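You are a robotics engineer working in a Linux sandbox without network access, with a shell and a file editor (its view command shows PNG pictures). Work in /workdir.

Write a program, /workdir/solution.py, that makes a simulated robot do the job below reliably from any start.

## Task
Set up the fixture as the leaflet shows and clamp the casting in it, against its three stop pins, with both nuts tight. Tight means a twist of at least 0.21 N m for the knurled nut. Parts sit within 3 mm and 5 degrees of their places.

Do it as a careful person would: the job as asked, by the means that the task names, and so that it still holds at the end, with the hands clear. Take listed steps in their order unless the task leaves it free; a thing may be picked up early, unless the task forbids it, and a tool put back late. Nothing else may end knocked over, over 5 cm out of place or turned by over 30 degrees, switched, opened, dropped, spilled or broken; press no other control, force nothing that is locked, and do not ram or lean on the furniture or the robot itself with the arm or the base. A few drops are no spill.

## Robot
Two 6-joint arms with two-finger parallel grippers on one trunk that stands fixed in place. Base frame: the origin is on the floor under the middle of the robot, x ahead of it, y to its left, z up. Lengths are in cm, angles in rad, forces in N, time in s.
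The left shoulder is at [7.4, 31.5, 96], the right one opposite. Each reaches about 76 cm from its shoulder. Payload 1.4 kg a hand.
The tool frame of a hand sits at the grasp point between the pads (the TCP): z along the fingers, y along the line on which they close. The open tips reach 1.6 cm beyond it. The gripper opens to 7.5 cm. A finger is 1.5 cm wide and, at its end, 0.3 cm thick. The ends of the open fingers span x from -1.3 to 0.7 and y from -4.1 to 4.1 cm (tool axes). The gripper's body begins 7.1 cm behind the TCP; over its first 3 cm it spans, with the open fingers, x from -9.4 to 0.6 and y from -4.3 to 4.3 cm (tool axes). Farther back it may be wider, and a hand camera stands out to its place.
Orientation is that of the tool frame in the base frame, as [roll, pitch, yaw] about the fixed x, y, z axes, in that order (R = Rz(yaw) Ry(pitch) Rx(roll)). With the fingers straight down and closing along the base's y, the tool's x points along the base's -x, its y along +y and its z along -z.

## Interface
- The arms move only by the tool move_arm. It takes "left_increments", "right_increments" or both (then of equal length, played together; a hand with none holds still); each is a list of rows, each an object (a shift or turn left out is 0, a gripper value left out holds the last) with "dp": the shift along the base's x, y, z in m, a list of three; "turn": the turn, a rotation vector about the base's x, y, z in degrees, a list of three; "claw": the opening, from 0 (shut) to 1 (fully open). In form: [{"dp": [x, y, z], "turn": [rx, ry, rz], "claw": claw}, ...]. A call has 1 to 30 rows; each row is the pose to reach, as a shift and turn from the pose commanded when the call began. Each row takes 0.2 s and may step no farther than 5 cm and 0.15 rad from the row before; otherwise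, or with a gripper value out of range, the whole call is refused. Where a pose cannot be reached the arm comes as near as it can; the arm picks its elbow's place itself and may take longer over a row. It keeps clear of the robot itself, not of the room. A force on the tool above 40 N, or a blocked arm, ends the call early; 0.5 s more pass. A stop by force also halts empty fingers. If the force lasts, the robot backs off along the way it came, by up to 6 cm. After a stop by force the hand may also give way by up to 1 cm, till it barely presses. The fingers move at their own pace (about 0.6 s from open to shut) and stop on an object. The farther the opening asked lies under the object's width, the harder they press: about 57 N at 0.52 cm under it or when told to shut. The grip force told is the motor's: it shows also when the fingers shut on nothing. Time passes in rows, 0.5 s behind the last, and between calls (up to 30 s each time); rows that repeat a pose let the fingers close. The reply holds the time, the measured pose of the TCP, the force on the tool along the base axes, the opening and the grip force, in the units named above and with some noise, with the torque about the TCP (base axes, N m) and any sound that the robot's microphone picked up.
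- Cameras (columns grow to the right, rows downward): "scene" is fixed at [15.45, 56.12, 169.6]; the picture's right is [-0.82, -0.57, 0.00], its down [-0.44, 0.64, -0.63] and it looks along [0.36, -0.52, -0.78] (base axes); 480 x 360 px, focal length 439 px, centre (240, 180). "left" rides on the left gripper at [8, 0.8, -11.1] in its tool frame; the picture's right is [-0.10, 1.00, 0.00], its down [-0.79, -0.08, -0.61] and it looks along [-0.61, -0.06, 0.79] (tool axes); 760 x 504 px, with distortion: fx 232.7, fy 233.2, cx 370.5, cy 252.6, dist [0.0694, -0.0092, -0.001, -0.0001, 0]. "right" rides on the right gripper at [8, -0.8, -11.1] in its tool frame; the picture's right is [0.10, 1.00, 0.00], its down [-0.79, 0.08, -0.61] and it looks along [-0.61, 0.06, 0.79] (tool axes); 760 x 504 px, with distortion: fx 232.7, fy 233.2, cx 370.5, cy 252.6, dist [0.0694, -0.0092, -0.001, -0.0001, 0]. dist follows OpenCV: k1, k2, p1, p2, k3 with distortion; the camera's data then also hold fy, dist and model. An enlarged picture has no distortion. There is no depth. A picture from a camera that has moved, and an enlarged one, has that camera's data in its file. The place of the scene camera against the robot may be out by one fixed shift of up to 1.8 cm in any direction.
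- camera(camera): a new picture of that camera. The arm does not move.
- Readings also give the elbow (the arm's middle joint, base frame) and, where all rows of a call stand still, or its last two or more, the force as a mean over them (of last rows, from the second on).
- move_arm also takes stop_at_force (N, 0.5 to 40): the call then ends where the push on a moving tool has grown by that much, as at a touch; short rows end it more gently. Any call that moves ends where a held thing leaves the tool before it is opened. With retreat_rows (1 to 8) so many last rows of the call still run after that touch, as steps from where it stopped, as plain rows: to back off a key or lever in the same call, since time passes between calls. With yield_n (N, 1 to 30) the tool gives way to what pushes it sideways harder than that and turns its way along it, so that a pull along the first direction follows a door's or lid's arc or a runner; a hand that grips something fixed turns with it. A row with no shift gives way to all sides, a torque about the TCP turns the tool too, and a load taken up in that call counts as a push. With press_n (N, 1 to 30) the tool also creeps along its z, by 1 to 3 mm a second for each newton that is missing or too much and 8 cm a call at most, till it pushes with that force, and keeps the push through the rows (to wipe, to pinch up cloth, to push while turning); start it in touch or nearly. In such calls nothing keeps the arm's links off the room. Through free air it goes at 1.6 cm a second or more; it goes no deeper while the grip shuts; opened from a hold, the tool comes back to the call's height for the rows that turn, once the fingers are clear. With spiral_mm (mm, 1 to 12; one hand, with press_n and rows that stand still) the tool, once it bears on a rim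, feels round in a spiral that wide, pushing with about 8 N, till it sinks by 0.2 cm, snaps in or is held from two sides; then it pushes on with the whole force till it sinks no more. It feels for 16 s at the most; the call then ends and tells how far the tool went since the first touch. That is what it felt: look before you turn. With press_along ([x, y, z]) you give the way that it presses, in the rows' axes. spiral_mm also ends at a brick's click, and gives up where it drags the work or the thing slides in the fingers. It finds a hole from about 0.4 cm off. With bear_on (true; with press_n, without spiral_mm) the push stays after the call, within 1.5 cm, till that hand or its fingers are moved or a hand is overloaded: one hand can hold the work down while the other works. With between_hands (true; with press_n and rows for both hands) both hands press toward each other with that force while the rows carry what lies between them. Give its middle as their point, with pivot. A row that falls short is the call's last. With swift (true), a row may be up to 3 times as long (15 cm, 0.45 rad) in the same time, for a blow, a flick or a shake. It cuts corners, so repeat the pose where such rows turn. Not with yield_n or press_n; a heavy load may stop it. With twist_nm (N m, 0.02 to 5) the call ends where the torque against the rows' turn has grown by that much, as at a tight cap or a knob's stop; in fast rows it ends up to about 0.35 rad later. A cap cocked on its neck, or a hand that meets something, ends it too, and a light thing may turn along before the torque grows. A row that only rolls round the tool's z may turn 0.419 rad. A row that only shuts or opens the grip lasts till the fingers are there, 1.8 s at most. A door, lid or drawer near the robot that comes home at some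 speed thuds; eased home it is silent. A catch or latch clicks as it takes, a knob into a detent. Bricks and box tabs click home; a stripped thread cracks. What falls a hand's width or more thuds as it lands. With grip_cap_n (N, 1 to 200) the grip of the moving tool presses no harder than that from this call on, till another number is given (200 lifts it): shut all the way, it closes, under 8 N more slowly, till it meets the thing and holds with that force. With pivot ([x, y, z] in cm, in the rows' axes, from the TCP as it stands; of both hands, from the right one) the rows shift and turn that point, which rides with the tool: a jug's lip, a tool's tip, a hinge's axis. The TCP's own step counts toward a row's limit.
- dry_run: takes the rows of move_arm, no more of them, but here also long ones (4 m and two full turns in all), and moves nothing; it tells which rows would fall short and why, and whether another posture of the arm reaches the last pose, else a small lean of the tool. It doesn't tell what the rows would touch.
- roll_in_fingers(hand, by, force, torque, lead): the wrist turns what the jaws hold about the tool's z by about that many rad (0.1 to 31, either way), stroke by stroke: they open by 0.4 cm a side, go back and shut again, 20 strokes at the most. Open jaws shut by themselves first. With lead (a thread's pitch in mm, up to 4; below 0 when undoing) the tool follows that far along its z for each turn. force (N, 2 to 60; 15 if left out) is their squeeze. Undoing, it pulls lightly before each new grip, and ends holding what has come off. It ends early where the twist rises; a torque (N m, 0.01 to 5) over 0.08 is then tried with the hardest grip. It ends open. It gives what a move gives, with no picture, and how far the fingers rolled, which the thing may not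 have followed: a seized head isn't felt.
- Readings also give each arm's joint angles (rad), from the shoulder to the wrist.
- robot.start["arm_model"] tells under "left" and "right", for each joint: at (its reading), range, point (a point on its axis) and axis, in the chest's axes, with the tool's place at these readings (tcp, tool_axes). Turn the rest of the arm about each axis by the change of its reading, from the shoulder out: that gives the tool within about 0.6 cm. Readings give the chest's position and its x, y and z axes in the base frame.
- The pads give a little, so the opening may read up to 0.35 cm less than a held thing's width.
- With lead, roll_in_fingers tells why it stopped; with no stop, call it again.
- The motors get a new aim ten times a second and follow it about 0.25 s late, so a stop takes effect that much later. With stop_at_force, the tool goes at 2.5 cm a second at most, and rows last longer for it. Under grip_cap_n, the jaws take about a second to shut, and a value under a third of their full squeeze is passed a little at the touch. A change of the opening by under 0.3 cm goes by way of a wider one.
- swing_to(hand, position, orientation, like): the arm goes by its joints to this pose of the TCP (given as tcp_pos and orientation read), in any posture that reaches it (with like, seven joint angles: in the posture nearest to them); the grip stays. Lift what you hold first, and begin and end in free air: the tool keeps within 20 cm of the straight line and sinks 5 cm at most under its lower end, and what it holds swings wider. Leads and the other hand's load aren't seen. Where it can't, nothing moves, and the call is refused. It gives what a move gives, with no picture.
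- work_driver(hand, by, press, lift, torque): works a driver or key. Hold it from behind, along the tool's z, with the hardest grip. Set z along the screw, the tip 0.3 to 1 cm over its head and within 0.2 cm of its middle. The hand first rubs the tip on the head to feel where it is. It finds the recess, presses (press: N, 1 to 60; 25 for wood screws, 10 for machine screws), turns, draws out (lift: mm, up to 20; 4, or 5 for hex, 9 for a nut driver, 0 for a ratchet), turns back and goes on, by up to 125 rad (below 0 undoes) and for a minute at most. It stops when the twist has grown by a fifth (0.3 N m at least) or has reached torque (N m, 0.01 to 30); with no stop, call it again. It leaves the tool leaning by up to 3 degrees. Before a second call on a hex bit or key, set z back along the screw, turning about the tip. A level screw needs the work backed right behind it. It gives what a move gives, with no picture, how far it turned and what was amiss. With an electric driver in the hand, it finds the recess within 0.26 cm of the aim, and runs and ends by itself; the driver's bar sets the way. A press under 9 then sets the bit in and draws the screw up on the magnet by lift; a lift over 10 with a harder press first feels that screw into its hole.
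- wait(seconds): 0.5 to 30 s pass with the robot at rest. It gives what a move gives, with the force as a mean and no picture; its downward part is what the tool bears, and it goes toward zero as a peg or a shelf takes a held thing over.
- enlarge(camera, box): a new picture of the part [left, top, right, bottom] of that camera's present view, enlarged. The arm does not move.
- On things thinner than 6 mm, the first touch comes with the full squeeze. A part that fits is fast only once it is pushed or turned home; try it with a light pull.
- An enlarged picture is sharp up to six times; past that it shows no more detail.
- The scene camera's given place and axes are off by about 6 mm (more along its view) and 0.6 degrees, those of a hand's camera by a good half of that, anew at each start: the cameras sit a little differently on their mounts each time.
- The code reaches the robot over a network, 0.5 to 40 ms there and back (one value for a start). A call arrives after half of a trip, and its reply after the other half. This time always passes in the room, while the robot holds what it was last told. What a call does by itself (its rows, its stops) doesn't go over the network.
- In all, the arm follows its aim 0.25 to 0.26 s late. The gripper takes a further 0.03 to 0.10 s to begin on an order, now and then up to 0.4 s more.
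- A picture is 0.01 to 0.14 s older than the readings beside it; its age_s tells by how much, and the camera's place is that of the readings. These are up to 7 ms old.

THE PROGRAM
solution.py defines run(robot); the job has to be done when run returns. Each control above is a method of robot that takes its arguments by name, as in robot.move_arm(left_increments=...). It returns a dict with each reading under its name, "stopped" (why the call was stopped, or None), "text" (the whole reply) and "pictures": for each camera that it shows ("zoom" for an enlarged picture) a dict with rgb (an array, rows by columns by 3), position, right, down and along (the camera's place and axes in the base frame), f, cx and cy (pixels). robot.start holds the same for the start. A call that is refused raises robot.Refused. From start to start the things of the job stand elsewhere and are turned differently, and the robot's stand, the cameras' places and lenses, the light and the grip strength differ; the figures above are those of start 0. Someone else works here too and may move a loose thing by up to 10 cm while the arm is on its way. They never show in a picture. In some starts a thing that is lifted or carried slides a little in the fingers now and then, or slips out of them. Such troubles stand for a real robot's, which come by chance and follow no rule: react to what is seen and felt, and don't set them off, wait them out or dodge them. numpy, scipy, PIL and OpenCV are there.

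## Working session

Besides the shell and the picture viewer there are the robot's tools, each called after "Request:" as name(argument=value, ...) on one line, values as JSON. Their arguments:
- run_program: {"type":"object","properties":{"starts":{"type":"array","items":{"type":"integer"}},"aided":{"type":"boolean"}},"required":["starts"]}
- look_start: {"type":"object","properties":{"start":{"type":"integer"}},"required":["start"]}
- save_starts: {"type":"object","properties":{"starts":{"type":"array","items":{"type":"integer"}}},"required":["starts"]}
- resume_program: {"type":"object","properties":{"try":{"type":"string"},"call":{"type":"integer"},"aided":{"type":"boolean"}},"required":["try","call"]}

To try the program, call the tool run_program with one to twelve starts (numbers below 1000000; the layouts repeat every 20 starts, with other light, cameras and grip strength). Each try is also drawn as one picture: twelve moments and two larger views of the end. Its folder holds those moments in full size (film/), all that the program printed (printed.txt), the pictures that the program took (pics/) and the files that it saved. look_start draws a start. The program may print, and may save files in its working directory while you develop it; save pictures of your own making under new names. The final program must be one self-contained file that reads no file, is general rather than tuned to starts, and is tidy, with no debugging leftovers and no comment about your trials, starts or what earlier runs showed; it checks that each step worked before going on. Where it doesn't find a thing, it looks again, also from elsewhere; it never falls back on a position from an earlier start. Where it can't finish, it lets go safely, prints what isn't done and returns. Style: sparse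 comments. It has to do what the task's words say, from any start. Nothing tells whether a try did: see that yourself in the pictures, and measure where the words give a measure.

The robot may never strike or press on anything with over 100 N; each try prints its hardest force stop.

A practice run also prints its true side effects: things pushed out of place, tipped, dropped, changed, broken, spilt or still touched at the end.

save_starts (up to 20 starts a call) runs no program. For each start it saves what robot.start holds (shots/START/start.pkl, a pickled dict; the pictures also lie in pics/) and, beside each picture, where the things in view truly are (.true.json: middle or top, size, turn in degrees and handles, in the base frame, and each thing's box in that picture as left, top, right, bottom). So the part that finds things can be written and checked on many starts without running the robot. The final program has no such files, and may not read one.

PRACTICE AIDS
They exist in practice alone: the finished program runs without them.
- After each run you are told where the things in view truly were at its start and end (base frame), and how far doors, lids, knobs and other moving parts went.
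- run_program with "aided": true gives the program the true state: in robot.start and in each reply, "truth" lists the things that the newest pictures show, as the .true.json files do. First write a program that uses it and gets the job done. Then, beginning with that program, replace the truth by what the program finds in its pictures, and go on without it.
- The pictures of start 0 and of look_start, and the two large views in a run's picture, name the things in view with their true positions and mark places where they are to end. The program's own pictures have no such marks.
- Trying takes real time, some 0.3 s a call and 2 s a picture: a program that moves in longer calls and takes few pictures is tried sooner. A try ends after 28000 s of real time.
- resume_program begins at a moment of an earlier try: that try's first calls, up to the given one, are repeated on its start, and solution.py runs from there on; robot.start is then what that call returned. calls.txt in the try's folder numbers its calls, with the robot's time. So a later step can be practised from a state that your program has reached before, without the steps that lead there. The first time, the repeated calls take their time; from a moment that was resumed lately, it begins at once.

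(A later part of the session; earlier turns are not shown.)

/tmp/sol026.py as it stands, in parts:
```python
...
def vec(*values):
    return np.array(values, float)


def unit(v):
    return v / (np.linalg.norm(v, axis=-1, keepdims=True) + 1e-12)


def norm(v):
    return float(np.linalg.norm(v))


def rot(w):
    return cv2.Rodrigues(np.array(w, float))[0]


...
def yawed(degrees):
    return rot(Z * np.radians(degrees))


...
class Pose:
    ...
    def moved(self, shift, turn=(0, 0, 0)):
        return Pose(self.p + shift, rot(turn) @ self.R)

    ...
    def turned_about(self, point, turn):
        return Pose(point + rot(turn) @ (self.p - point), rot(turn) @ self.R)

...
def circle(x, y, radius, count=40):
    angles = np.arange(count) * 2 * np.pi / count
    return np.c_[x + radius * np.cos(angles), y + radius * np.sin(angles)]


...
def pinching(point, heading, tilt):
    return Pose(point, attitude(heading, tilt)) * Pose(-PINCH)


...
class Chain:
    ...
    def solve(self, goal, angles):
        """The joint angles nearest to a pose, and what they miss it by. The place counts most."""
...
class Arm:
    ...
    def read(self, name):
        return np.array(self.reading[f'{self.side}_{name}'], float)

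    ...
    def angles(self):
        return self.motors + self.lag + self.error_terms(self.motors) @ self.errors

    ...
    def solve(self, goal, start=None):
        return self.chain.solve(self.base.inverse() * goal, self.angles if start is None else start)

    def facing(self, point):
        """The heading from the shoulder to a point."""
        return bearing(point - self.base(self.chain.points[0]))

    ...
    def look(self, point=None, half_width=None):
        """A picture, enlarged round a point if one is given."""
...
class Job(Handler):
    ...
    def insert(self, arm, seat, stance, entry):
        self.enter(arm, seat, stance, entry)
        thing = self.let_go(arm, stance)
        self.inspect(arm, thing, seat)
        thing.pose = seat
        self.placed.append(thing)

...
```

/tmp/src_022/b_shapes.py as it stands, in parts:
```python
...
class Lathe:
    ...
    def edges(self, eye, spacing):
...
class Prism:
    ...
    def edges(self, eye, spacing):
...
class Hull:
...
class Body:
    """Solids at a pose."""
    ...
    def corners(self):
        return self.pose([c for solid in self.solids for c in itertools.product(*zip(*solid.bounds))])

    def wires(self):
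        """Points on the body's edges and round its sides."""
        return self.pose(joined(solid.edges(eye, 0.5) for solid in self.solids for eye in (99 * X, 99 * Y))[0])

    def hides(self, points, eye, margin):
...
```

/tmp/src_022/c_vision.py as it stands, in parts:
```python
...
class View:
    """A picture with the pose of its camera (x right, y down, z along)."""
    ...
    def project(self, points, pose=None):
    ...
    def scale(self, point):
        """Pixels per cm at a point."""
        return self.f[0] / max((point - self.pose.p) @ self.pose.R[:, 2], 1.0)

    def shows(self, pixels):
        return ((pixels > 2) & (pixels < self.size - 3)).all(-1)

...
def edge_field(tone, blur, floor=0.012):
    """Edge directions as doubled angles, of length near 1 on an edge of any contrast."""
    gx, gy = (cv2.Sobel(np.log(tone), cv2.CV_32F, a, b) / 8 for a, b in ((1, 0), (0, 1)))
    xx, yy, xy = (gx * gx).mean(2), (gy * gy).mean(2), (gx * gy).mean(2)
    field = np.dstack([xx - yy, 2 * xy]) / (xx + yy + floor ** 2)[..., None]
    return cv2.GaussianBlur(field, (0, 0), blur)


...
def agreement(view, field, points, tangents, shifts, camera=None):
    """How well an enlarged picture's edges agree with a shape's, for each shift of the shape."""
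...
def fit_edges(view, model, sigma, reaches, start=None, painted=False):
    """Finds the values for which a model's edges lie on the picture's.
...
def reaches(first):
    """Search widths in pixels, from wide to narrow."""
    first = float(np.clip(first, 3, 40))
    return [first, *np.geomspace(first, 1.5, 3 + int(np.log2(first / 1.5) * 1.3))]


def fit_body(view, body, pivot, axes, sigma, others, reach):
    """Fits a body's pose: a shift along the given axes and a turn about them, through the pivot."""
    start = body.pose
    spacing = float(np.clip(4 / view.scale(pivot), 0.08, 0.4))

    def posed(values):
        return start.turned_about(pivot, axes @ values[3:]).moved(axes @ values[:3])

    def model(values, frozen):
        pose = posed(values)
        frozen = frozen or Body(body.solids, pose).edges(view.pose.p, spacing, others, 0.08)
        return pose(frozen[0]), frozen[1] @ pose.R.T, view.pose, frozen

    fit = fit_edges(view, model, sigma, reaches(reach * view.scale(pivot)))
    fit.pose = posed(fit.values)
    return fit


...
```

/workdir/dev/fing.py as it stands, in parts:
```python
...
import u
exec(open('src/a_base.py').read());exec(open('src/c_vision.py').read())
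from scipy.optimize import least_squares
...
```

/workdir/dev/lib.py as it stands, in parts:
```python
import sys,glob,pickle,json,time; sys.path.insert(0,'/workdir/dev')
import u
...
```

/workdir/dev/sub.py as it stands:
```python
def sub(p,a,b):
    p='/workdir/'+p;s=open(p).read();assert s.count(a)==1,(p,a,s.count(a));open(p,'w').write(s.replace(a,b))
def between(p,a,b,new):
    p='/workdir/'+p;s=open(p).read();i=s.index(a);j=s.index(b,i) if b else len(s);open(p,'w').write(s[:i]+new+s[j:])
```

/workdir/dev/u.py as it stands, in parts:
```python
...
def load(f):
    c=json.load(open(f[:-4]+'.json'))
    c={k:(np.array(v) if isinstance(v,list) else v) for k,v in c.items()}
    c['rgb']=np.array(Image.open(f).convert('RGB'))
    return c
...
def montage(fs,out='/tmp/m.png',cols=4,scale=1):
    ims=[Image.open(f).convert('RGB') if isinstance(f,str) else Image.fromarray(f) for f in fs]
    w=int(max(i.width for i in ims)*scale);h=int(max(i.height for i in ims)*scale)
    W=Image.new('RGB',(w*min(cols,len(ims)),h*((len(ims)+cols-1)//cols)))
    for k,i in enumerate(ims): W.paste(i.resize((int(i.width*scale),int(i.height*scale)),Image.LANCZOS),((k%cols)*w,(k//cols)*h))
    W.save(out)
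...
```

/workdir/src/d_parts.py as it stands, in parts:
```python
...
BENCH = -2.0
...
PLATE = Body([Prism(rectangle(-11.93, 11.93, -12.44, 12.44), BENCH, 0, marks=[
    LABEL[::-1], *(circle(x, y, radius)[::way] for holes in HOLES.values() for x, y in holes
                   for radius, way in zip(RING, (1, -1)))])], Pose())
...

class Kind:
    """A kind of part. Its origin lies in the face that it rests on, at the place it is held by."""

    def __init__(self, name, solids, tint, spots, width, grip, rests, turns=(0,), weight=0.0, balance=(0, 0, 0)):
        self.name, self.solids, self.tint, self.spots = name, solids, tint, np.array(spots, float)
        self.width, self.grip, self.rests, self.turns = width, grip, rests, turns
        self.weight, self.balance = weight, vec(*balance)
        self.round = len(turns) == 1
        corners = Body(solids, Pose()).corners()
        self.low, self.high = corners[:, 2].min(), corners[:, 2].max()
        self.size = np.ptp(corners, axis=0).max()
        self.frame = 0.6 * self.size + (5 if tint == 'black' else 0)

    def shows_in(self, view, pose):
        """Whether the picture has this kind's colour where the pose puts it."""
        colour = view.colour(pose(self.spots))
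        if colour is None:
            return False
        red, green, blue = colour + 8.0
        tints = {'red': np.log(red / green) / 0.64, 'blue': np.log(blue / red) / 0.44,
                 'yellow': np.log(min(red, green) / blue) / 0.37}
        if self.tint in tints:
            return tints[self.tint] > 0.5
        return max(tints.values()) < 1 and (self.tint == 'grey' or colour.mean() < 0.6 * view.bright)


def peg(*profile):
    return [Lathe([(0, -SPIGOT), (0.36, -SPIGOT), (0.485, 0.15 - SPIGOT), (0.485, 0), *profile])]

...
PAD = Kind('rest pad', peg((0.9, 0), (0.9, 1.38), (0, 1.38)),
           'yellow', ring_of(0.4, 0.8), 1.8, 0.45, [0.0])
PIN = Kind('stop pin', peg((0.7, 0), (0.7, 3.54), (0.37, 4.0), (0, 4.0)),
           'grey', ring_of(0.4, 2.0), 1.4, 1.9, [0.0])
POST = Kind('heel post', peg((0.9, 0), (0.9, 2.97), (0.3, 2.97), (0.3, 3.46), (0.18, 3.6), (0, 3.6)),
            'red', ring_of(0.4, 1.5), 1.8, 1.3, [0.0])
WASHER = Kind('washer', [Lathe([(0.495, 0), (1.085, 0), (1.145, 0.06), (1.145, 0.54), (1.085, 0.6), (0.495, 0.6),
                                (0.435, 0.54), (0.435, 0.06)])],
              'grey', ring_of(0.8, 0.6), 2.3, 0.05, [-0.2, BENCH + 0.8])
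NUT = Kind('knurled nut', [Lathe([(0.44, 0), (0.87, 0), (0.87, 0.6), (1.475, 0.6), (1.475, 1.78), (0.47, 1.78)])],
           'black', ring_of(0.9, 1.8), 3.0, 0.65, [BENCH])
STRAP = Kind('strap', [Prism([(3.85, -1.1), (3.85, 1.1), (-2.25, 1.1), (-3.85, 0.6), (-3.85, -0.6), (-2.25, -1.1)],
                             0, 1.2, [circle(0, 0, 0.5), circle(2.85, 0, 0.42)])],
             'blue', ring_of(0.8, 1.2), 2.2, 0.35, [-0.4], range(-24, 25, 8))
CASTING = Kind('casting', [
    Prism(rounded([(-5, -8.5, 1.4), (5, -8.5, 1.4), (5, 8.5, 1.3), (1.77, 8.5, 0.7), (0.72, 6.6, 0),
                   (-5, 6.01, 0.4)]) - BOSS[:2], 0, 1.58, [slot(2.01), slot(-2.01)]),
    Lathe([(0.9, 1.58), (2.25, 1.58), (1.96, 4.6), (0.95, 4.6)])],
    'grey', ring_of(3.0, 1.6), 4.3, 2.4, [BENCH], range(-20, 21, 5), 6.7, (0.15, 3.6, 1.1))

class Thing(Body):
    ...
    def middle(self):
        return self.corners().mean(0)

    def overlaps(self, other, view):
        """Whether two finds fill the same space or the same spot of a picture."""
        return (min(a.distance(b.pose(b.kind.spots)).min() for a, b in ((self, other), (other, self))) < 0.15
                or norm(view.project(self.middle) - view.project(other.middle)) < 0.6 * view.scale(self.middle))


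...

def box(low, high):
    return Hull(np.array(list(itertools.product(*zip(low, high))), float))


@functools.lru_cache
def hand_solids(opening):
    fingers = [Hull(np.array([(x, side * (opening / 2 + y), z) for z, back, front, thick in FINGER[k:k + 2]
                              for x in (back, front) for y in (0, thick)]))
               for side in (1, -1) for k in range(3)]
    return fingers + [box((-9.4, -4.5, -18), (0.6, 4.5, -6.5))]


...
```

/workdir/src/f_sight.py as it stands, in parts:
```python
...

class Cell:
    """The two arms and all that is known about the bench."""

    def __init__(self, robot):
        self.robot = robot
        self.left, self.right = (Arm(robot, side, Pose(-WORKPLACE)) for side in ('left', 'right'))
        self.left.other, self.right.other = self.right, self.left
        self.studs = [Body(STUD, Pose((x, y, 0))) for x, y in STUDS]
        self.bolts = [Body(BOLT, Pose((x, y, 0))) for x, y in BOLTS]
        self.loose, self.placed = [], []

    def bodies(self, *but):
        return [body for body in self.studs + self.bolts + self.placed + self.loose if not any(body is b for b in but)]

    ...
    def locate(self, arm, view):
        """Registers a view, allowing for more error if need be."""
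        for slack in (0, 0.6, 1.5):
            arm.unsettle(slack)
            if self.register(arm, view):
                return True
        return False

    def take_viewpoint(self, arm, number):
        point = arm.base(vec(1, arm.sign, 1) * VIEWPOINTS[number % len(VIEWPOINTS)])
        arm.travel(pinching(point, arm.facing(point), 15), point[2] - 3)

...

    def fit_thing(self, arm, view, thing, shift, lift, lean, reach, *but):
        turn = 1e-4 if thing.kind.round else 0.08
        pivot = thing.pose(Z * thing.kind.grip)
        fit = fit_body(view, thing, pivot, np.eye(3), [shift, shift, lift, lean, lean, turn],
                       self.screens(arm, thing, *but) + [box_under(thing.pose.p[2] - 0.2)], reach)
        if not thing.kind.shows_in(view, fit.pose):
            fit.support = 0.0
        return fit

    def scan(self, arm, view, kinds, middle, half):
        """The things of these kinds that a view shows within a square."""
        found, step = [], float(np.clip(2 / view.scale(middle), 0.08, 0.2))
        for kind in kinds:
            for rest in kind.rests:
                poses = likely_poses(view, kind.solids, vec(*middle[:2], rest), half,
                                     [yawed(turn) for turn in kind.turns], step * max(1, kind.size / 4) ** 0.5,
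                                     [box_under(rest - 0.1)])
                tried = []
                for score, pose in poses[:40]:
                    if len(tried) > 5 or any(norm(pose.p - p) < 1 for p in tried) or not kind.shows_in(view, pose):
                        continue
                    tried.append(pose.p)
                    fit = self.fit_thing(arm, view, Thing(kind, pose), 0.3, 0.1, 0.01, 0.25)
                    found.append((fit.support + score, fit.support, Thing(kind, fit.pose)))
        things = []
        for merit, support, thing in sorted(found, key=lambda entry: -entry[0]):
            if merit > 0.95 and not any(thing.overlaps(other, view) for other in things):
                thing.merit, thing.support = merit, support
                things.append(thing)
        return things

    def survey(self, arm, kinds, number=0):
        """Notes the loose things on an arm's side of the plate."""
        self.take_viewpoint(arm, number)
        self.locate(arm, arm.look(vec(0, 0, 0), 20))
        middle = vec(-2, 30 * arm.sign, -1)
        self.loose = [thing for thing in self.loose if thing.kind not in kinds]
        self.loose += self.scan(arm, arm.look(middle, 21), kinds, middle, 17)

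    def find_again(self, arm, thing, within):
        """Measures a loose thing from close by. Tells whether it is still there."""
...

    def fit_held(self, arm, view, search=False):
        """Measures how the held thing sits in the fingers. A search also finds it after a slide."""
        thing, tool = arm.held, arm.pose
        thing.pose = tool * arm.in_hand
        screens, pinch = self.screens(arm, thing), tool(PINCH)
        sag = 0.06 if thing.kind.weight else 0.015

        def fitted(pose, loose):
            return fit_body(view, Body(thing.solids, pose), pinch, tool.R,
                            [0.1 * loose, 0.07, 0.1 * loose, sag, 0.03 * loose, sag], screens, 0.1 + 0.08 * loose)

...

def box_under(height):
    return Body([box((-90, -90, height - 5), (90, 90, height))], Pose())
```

View /tmp/m.png

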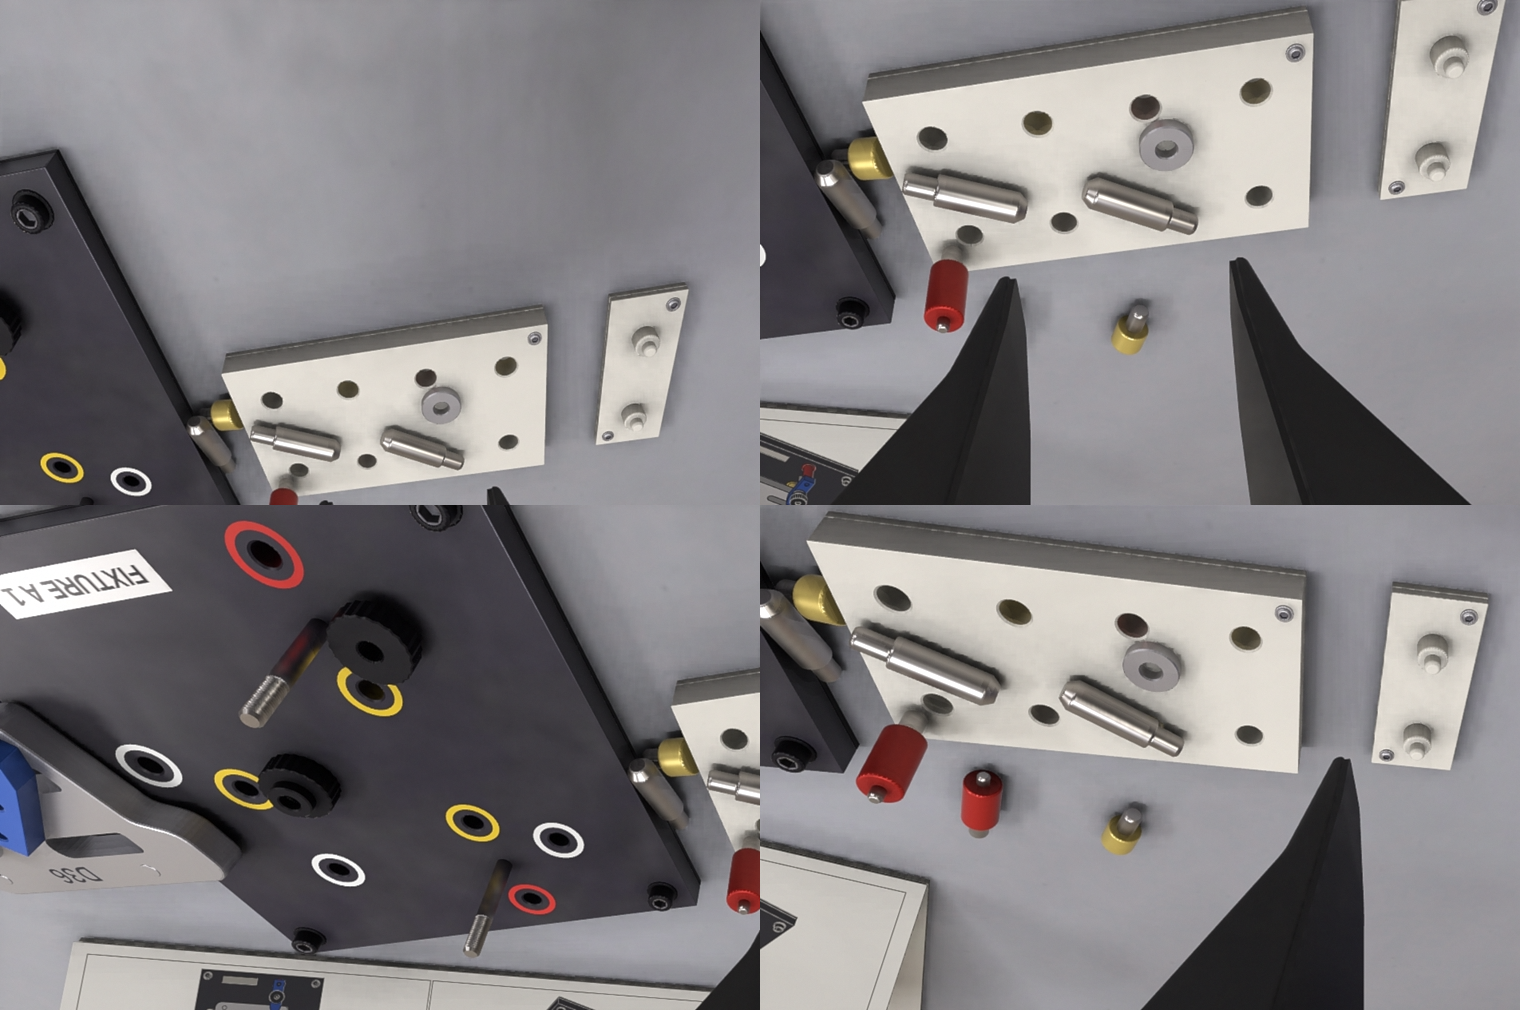

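```bash
cd /workdir; cp -r src /tmp/src026; cat > /tmp/e2.py <<'EOF'
import sys; sys.path.insert(0,'/workdir/dev')
from sub import *
between('src/c_vision.py','def fit_body(',None,'''def fit_body(view, body, pivot, shifts, turns, others, reach):
    """Fits a body's pose. The columns of shifts and of turns about the pivot are its likely errors."""
    start = body.pose
    spacing = float(np.clip(4 / view.scale(pivot), 0.08, 0.4))

    def posed(values):
        return start.turned_about(pivot, turns @ values[3:]).moved(shifts @ values[:3])

    def model(values, frozen):
        pose = posed(values)
        frozen = frozen or Body(body.solids, pose).edges(view.pose.p, spacing, others, 0.08)
        return pose(frozen[0]), frozen[1] @ pose.R.T, view.pose, frozen

    fit = fit_edges(view, model, np.ones(6), reaches(reach * view.scale(pivot)))
    fit.pose = posed(fit.values)
    return fit


def likely_poses(view, solids, poses, half, step, others=()):
    """Scores a shape's poses, each shifted about within a level square. The best come first."""
    field = edge_field(view.tone, max(0.55 * step * view.scale(poses[0].p), 0.7))
    tiles = int(np.ceil(half / (25 * step)))
    steps = np.arange(-half / tiles, half / tiles + step / 2, step)
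    grid = np.stack(np.meshgrid(steps, steps, [0]), -1).reshape(-1, 3)
    found = []
    for tile in itertools.product(*[np.linspace(-half, half, 2 * tiles + 1)[1::2]] * 2, [0]):
        if not view.shows(view.project(poses[0].p + tile + grid[::7])).any():
            continue
        for pose in (pose.moved(tile) for pose in poses):
            points, tangents = Body(solids, pose).edges(view.pose.p, 3 * step, others)
            if len(points) < 10:
                continue
            some = np.linspace(0, len(points) - 1, min(len(points), 90)).astype(int)
            scores = agreement(view, field, pose(points[some]), tangents[some] @ pose.R.T, grid)
            square = scores.reshape(len(steps), -1)
            peaks = np.flatnonzero((square == cv2.dilate(square, np.ones((7, 7)))) & (square > 0.15))
            found += [(float(scores[k]), pose, grid[k]) for k in peaks]
    return [(score, pose.moved(shift)) for score, pose, shift in sorted(found, key=lambda entry: -entry[0])[:400]]
''')
between('src/d_parts.py','class Kind:','    def shows_in(','''class Kind:
    """A kind of part. Its origin lies in the face that it rests on, at the place it is held by.

    It is supplied at one of the rests' heights and one of the turns. Once dropped, it may lie
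    tipped over by any of the tumbles' angles.
    """

    def __init__(self, name, solids, tint, spots, width, grip, rests, tumbles, turns=(0,), weight=0.0, balance=(0, 0, 0)):
        self.name, self.solids, self.tint, self.spots = name, solids, tint, np.array(spots, float)
        self.width, self.grip, self.rests, self.tumbles, self.turns = width, grip, rests, tumbles, turns
        self.weight, self.balance = weight, vec(*balance)
        self.round = len(turns) == 1
        self.skin = Body(solids, Pose()).wires()
        self.low, self.high = self.skin[:, 2].min(), self.skin[:, 2].max()
        self.size = np.ptp(self.skin, axis=0).max()
        self.frame = 0.6 * self.size + (5 if tint == 'black' else 0)

    def lying(self, spot, axes):
        """The pose in which it rests on a level face, with these axes and its middle over a spot."""
        points = self.skin @ axes.T
        return Pose(spot - vec(*(points.min(0) + points.max(0))[:2] / 2, points[:, 2].min()), axes)

    def ways_to_lie(self, spot):
        yaws = np.linspace(0, 360, int(min(8 * self.size, 60)), endpoint=False)
        return [self.lying(spot, yawed(yaw) @ rot(X * np.radians(tip)))
                for tip in self.tumbles for yaw in (yaws[:1] if self.round and tip % 180 == 0 else yaws)]

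''')
sub('src/d_parts.py',"1.8, 0.45, [0.0])","1.8, 0.45, [0.0], (0, 90, 180))")
sub('src/d_parts.py',"1.4, 1.9, [0.0])","1.4, 1.9, [0.0], (0, 90))")
sub('src/d_parts.py',"1.8, 1.3, [0.0])","1.8, 1.3, [0.0], (0, 90))")
sub('src/d_parts.py',"[-0.2, BENCH + 0.8])","[-0.2, BENCH + 0.8], (0, 35))")
sub('src/d_parts.py',"3.0, 0.65, [BENCH])","3.0, 0.65, [BENCH], (0, 45, 90, 180))")
sub('src/d_parts.py',"[-0.4], range","[-0.4], (0, 90), range")
sub('src/d_parts.py',"[BENCH], range","[BENCH], (0,), range")
sub('src/d_parts.py',"""        return self.corners().mean(0)
""","""        return self.corners().mean(0)

    @property
    def cover(self):
        \"\"\"What hides an upright part's spigot, if it has one.\"\"\"
        return [box_under(self.pose.p[2] - 0.2)] if self.pose.lean < 10 else []
""")
sub('src/f_sight.py','''

def box_under(height):
    return Body([box((-90, -90, height - 5), (90, 90, height))], Pose())''','')
sub('src/d_parts.py','''def box(low, high):
    return Hull(np.array(list(itertools.product(*zip(low, high))), float))


''','')
open('/workdir/src/b_shapes.py','a').write('''

def box(low, high):
    return Hull(np.array(list(itertools.product(*zip(low, high))), float))


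def box_under(height):
    return Body([box((-90, -90, height - 5), (90, 90, height))], Pose())
''')
between('src/f_sight.py','    def fit_thing(','    def fit_held(','''    def fit_thing(self, arm, view, thing, shift, lift, lean, reach, *but):
        if thing.pose.lean > 10:
            lean = max(lean, 0.1)
        turns = thing.pose.R * vec(lean, lean, 1e-4 if thing.kind.round else 0.08)
        screens = self.screens(arm, thing, *but) + (thing.cover or [Body(b.solids, b.pose.moved(-0.3 * Z)) for b in self.blocks])
        fit = fit_body(view, thing, thing.pose(Z * thing.kind.grip), np.diag([shift, shift, lift]), turns, screens, reach)
        if not thing.kind.shows_in(view, fit.pose):
            fit.support = 0.0
        return fit

    def candidates(self, arm, view, kind, poses, half, step, lift, others=(), known=()):
        """Fits a kind at its likeliest poses in a view, but for those on known bodies. Gives merits and things."""
        found, tried = [], []
        for score, pose in likely_poses(view, kind.solids, poses, half, step * max(1, kind.size / 4) ** 0.5, others):
            thing = Thing(kind, pose)
            if (any(norm(thing.middle - other.middle) < 1 and other.pose.R[:, 2] @ pose.R[:, 2] > 0.7 for other in tried)
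                    or not kind.shows_in(view, pose)
                    or any(body.hides(thing.middle[None] - 4 * unit(view.pose.p - thing.middle), view.pose.p, 0)[0] for body in known)):
                continue
            tried.append(thing)
            fit = self.fit_thing(arm, view, thing, max(lift, 0.3), lift, 0.01 + 0.1 * (lift - 0.1), 0.25)
            found.append((fit.support + score, Thing(kind, fit.pose)))
            if len(tried) > 5:
                break
        return found

    def survey(self, arm, kinds, number=0):
        """Notes the things on an arm's side of the plate that stand as they are supplied."""
        self.take_viewpoint(arm, number)
        self.locate(arm, arm.look(vec(0, 0, 0), 20))
        middle, found = vec(-2, 30 * arm.sign, 0), []
        view = arm.look(middle - Z, 21)
        self.loose = [thing for thing in self.loose if thing.kind not in kinds]
        for kind in kinds:
            for rest in kind.rests:
                found += self.candidates(arm, view, kind, [Pose(middle + rest * Z, yawed(turn)) for turn in kind.turns], 17,
                                         float(np.clip(2 / view.scale(middle), 0.08, 0.2)), 0.1, [box_under(rest - 0.1)])
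        self.loose += distinct(found, view, 0.95)

    def find_again(self, arm, thing, within):
        """Measures a loose thing from close by. Tells whether it is still there."""
        kind = thing.kind
        view = arm.look(thing.middle, kind.frame + within + 1.8)
        poses = [thing.pose]
        if within > 0.5:
            poses = [pose for _, pose in likely_poses(view, kind.solids, poses, within, 0.08, thing.cover)[:3]]
        fits = [self.fit_thing(arm, view, Thing(kind, pose), 0.5, 0.4, 0.025, 0.25, thing) for pose in poses]
        best = max(fits, key=lambda fit: fit.support, default=None)
        if best is None or best.support < 0.42:
            return False
        thing.pose = best.pose
        return True

''')
sub('src/f_sight.py','''            return fit_body(view, Body(thing.solids, pose), pinch, tool.R,
                            [0.1 * loose, 0.07, 0.1 * loose, sag, 0.03 * loose, sag], screens, 0.1 + 0.08 * loose)''',
'''            return fit_body(view, Body(thing.solids, pose), pinch, tool.R * vec(0.1 * loose, 0.07, 0.1 * loose),
                            tool.R * vec(sag, 0.03 * loose, sag), screens, 0.1 + 0.08 * loose)''')
sub('src/f_sight.py','''        self.loose, self.placed = [], []
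''','''        self.loose, self.placed, self.blocks = [], [], [PLATE]
''')
sub('src/f_sight.py','''class Cell:
''','''def distinct(found, view, least):
    """The best finds that do not overlap."""
    things = []
    for merit, thing in sorted(found, key=lambda entry: -entry[0]):
        if merit > least and not any(thing.overlaps(other, view) for other in things):
            things.append(thing)
    return things


class Cell:
''')
EOF
python3 /tmp/e2.py; cat > /tmp/d2.py <<'EOF'
exec(open('/workdir/dev/lib.py').read())
out,arms,start=pickle.load(open('/workdir/dev/drops8.pkl','rb'))
class R: pass
R.start=start;c=Job(R)
K={'rest pad':PAD,'stop pin':PIN,'heel post':POST,'thick washer':WASHER,'knurled nut':NUT,'strap clamp':STRAP,'master casting':CASTING}
class A:
    held=None
    def hand(s): return Body(hand_solids(s.op),s.pose)
def test(n,kind,step=.2,half=14):
    side,pic,cam,tool,m,truth=out[n];v=View(pic,Pose(*cam));a=A();a.pose=Pose(*tool);a.op=kind.width+.6
    t=time.time();found=[]
    for lev in (BENCH,0): found+=c.candidates(a,v,kind,kind.ways_to_lie(vec(*m,lev)),half,step,0.6,known=c.studs+c.bolts)
    mer={id(t):x for x,t in found}
    print(n,kind.name,'%.1fs'%(time.time()-t),'scale %.0f'%v.scale(vec(*m,0)))
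    for th in distinct(found,v,.7)[:5]:
        d,b=min(((norm(v.project(th.middle)-v.project(x[1]))/v.scale(x[1]),x) for x in truth),key=lambda e:e[0])
        print('    m%.2f'%mer[id(th)],th.middle.round(1),'lean %.0f'%th.pose.lean,'|',('OK ' if K.get(b[0]) is kind else 'on '+b[0]) if d<1 else 'FALSE',(th.middle-b[1]).round(1) if d<1 else '',b[3] if d<1 else '')
if __name__=='__main__':
  for n,k in eval(sys.argv[1]): test(n,k)
EOF
export OMP_NUM_THREADS=1; (python3 /tmp/d2.py "[(48,PAD),(277,PAD),(287,PAD),(80,PIN),(277,PIN),(287,PIN),(278,PIN)]" > /tmp/o1 2>&1 &  python3 /tmp/d2.py "[(287,POST),(277,POST),(160,WASHER),(277,WASHER),(278,NUT),(283,NUT),(237,STRAP),(304,STRAP)]" >/tmp/o2 2>&1; wait); cat /tmp/o1 /tmp/o2
```

```text
48 rest pad 5.3s scale 15
    m1.54 [ 3.4 12.1  1.3] lean 0 | OK  [ 0.   0.  -0.1] 0
    m1.37 [ 7.3 27.2 -0.6] lean 0 | OK  [ 0.6  0.  -0.6] 0
    m1.14 [15.5 24.9 -1. ] lean 91 | OK  [-0.2  0.1  0.1] 90
277 rest pad 5.7s scale 21
    m1.23 [15.7 24.8 -1.1] lean 92 | OK  [-0.  0. -0.] 90
    m0.73 [14.7 24.4  0.8] lean 90 | OK  [-1.  -0.4  1.9] 90
287 rest pad 6.4s scale 21
    m1.30 [15.6 25.  -1. ] lean 92 | OK  [-0.1  0.2  0.1] 90
80 stop pin 8.4s scale 15
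    m1.26 [ 7.3 18.1  0.8] lean 1 | OK  [ 0.5 -0.2 -0.5] 0
    m1.10 [ 3.3 19.3  0.5] lean 88 | OK  [-0.2  0.2 -0.2] 90
    m0.90 [-12.1  13.7   2.7] lean 2 | FALSE  
    m0.83 [13.2 26.7  0.8] lean 89 | FALSE  
    m0.82 [-0.2 39.7 -1.4] lean 92 | FALSE  
277 stop pin 7.8s scale 21
    m1.09 [ 7.4 26.4 -1.6] lean 93 | OK  [ 1.5  0.  -2.3] 90
    m0.88 [ 3.7 19.1  0.5] lean 87 | OK  [-0.2  0.2 -0.2] 90
    m0.86 [ 5.4 13.1 -1.3] lean 89 | OK  [ 0.9 -0.1 -0.5] 73
287 stop pin 7.8s scale 21
    m0.88 [ 3.5 19.3  0.8] lean 87 | OK  [-0.4  0.4  0.1] 90
    m0.84 [ 5.6 26.7  0.8] lean 94 | OK  [-0.3  0.3  0.1] 90
    m0.81 [23.  12.5  0.7] lean 89 | FALSE  
    m0.78 [-1.7 38.9  0.8] lean 88 | FALSE  
    m0.77 [ 3.7 38.3  0.7] lean 3 | FALSE  
278 stop pin 8.4s scale 21
    m0.82 [ -0.9 -14.   -1.2] lean 87 | FALSE  
    m0.78 [ 5.3 13.3 -1.3] lean 92 | OK  [ 0.8  0.1 -0.5] 73
    m0.75 [-1.4 -6.8  0.6] lean 93 | FALSE  
    m0.75 [ -3.4 -11.9   0.5] lean 91 | FALSE  
287 heel post 10.6s scale 21
    m1.30 [ 7.7 17.1  2.3] lean 1 | OK  [ 0.1 -0.1 -0.2] 0
    m1.30 [14.9 17.7 -1.3] lean 90 | OK  [ 0.1  0.  -0.2] 90
277 heel post 10.5s scale 21
    m1.30 [ 8.  17.   2.1] lean 1 | OK  [ 0.4 -0.2 -0.4] 0
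160 washer 4.6s scale 15
    m1.06 [ 5.7 19.7 -1.1] lean 34 | FALSE  
    m1.02 [15.1 25.2 -1.1] lean 35 | on rest pad [-0.6  0.4 -0. ] 90
    m1.01 [ 3.5 19.   0.9] lean 36 | on stop pin [-0.4  0.1  0.2] 90
    m0.97 [ 6.8 25.7 -1.2] lean 37 | on stop pin [ 0.9 -0.7 -1.9] 90
    m0.92 [ 6.7 27.6  0.9] lean 35 | FALSE  
277 washer 4.6s scale 21
    m1.33 [ 2.8 27.9  0.6] lean 0 | OK  [-0.2  0.   0.3] 180
    m0.94 [15.1 25.2 -1.1] lean 35 | on rest pad [-0.6  0.4  0. ] 90
    m0.91 [ 3.5 19.   0.8] lean 36 | on stop pin [-0.4  0.1  0.1] 90
    m0.90 [ 5.3 19.9 -1.1] lean 37 | FALSE  
    m0.89 [ 6.5 25.6 -1.1] lean 36 | FALSE  
278 knurled nut 8.4s scale 21
    m1.35 [ 1.2 -4.7 -1. ] lean 175 | OK  [ 1.3 -2.  -1.9] 180
    m1.19 [-6.5  6.3  1.1] lean 1 | OK  [-0.1  0.2  0.2] 0
    m1.11 [  2.8 -10.8  -0.7] lean 44 | FALSE  
    m0.98 [  0.1 -12.2  -0.7] lean 45 | FALSE  
    m0.91 [ -2.3 -10.    1.2] lean 42 | FALSE  
283 knurled nut 7.9s scale 21
    m1.29 [-0.2 -2.5  1. ] lean 179 | OK  [-0.1  0.2  0.1] 180
    m1.27 [ 13.  -10.8   1.3] lean 41 | FALSE  
    m1.19 [ 12.1 -13.5   1.4] lean 40 | FALSE  
    m1.13 [ -0.6 -12.2  -0.7] lean 44 | FALSE  
    m1.08 [ -4.7 -11.   -0.7] lean 42 | FALSE  
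237 strap 12.6s scale 15
    m1.37 [ -5.4 -15.9  -1.8] lean 1 | OK  [ 0.1  0.1 -0.4] 0
    m1.07 [ -4.5 -17.2   1. ] lean 95 | FALSE  
    m0.94 [ -5.1 -14.9   1.1] lean 92 | FALSE  
304 strap 15.2s scale 21
    m0.83 [ -0.8 -13.9  -1.3] lean 3 | OK  [ 2.   1.2 -3.1] 9
```

```bash
cd /workdir; cat > /tmp/d3.py <<'EOF'
__name__='x';exec(open('/tmp/d2.py').read())
ims=[]
for n,kind,at in ((287,PIN,(5.9,26.4)),(287,PIN,(3.9,18.9)),(277,PIN,(5.9,26.4)),(287,POST,(14.8,17.7)),(287,PAD,(15.7,24.8)),(277,PIN,(4.5,13.2))):
    side,pic,cam,tool,m,truth=out[n];v=View(pic,Pose(*cam));a=A();a.pose=Pose(*tool);a.op=kind.width+.6
    found=[]
    for lev in (BENCH,0): found+=c.candidates(a,v,kind,kind.ways_to_lie(vec(*at,lev)),2,.1,0.6)
    x,th=max(found,key=lambda e:e[0]);f=c.fit_thing(a,v,th,.3,.3,.1,.2);print(x,f.support,th.middle,th.pose.lean)
    S=4;p=v.project(th.middle).astype(int);im=cv2.resize(v.rgb,None,fx=S,fy=S,interpolation=cv2.INTER_CUBIC)
    for q in v.project(f.pose(Body(th.solids,f.pose).edges(v.pose.p,.1)[0])): cv2.circle(im,tuple(((q+.5)*S).astype(int)),1,(255,0,255),-1)
    im=np.pad(im,((400,400),(400,400),(0,0)));ims.append(im[p[1]*S+150:p[1]*S+650,p[0]*S+70:p[0]*S+730])
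u.montage(ims,cols=3,scale=.8)
EOF
python3 /tmp/d3.py
```

```text
1.2530762831370037 0.7359550561797753 [ 5.807 26.621  0.244] 88.87375865501366
1.2415700485258538 0.751269035532995 [ 3.466 19.276  0.672] 91.05214996298652
1.466740053021506 0.9137931034482759 [ 6.029 26.407  0.485] 91.29638357994071
1.5341040730476379 0.8679245283018868 [15.007 17.714 -1.299] 90.40724212037858
1.4811017266635238 0.896551724137931 [15.747 24.981 -1.167] 91.11196878528091
1.0835648612079458 0.7217391304347827 [ 4.255 12.939 -1.236] 90.26640259074397
```

View /tmp/m.png

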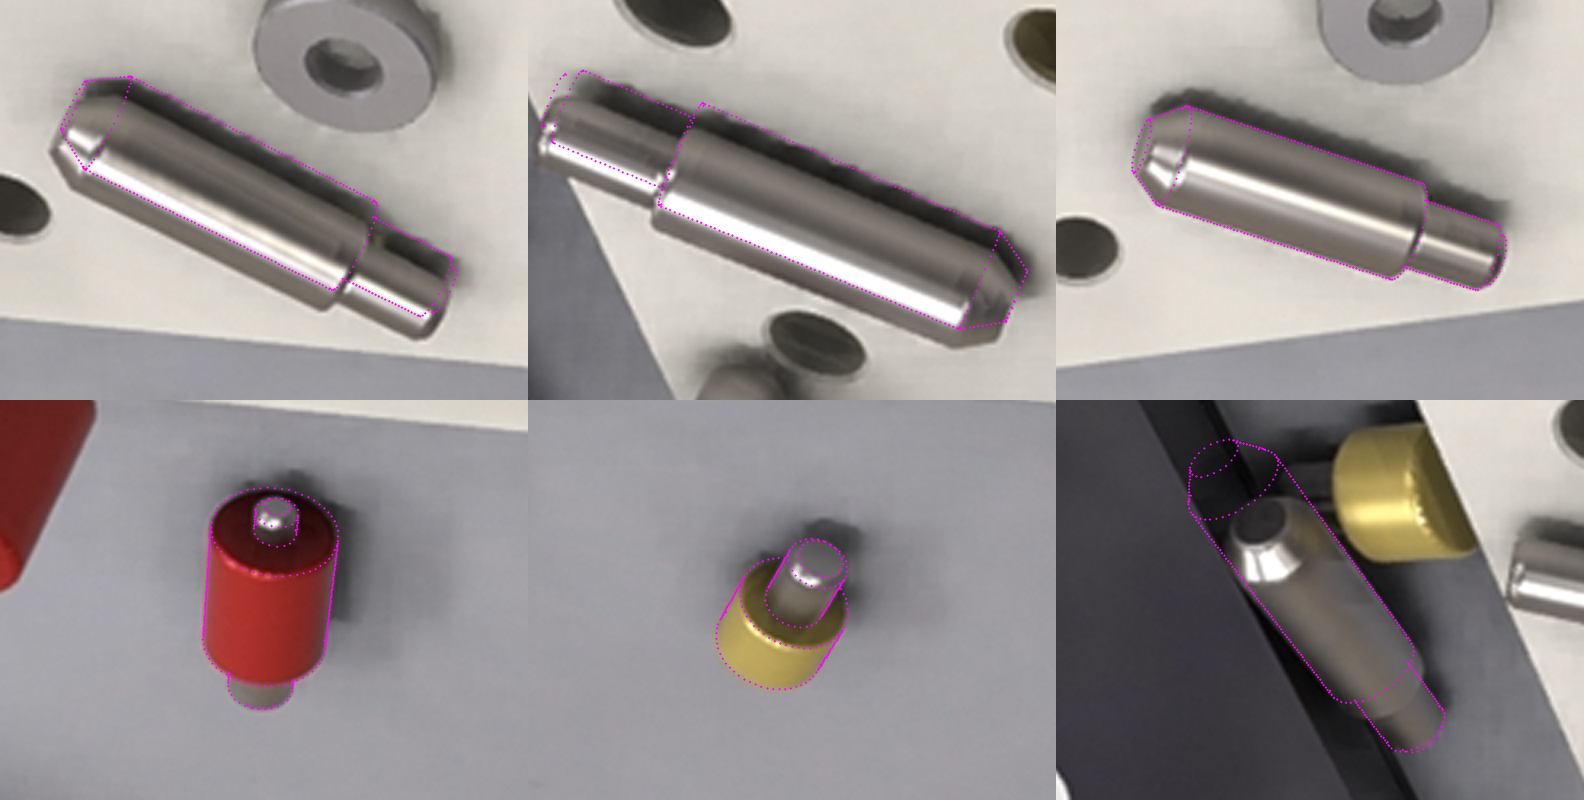

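```bash
cd /workdir; cat > /tmp/d4.py <<'EOF'
__name__='x';exec(open('/tmp/d2.py').read())
a=c.left;a.base=Pose(arms['left'][2],arms['left'][3])
for p in ((-12,24,-1.8),(-8,22,-1.8),(-6,32,-1.8),(4,24,0.2),(10,22,-1.8),(15,22,-1.8)):
    p=vec(*p);f=a.facing(p);print(p,'facing %.0f'%f,'dist %.0f'%norm((p-a.base(a.chain.points[0]))[:2]))
    s=a.solve(pinching(p,f,20))[0];t0=time.time()
    for t in range(49,-42,-15):
        row=''
        for h in range(-180,180,10):
            q,m=a.solve(pinching(p,f+h,t),s);row+=('#' if m<.05 else '+' if m<.4 else '.') if h else ('O' if m<.05 else 'o')
        print('%4d'%t,row)
    print(time.time()-t0)
EOF
python3 /tmp/d4.py
```

```text
[-12.   24.   -1.8] facing -5 dist 35
  49 .........+########O########+........
  34 ........##########O##########.......
  19 .......###########O###########......
   4 ......+###########O###########+.....
 -11 ......############O############.....
 -26 .....#############O#############....
 -41 .....########+....o....+########....
2.150825262069702
[-8.  22.  -1.8] facing -8 dist 39
  49 .........#########O#########........
  34 ........##########O##########.......
  19 .......###########O###########......
   4 ......+###########O###########+.....
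 -11 ......############O############.....
 -26 .....+########+...o...+########+....
 -41 .....#######......o......#######....
2.8629262447357178
[-6.  32.  -1.8] facing 6 dist 41
  49 .........#########O#########........
  34 ........##########O##########.......
  19 .......###########O###########......
   4 ......+###########O###########+.....
 -11 ......############O############.....
 -26 .....+#######+....o....+#######+....
 -41 .....+#####+......o......+#####+....
2.6801435947418213
[ 4.  24.   0.2] facing -4 dist 51
  49 ..........########O########.........
  34 .........+########O########+........
  19 .......++#########O#########++......
   4 ......+####++++...o...++++####+.....
 -11 ......####........o........####.....
 -26 ......###+........o........+###.....
 -41 ......###.........o.........###.....
2.3239059448242188
[10.  22.  -1.8] facing -5 dist 57
  49 ...........+######O######+..........
  34 ............+#####O#####+...........
  19 ................++o++...............
   4 ..................o.................
 -11 ......+...........o...........+.....
 -26 ......#...........o...........#.....
 -41 ......#+..........o..........+#.....
3.0308520793914795
[15.  22.  -1.8] facing -5 dist 62
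  49 .............#####O#####............
  34 ...............++#O#++..............
  19 ..................o.................
   4 ..................o.................
 -11 ..................o.................
 -26 ..................o.................
 -41 ..................o.................
3.800806760787964
```

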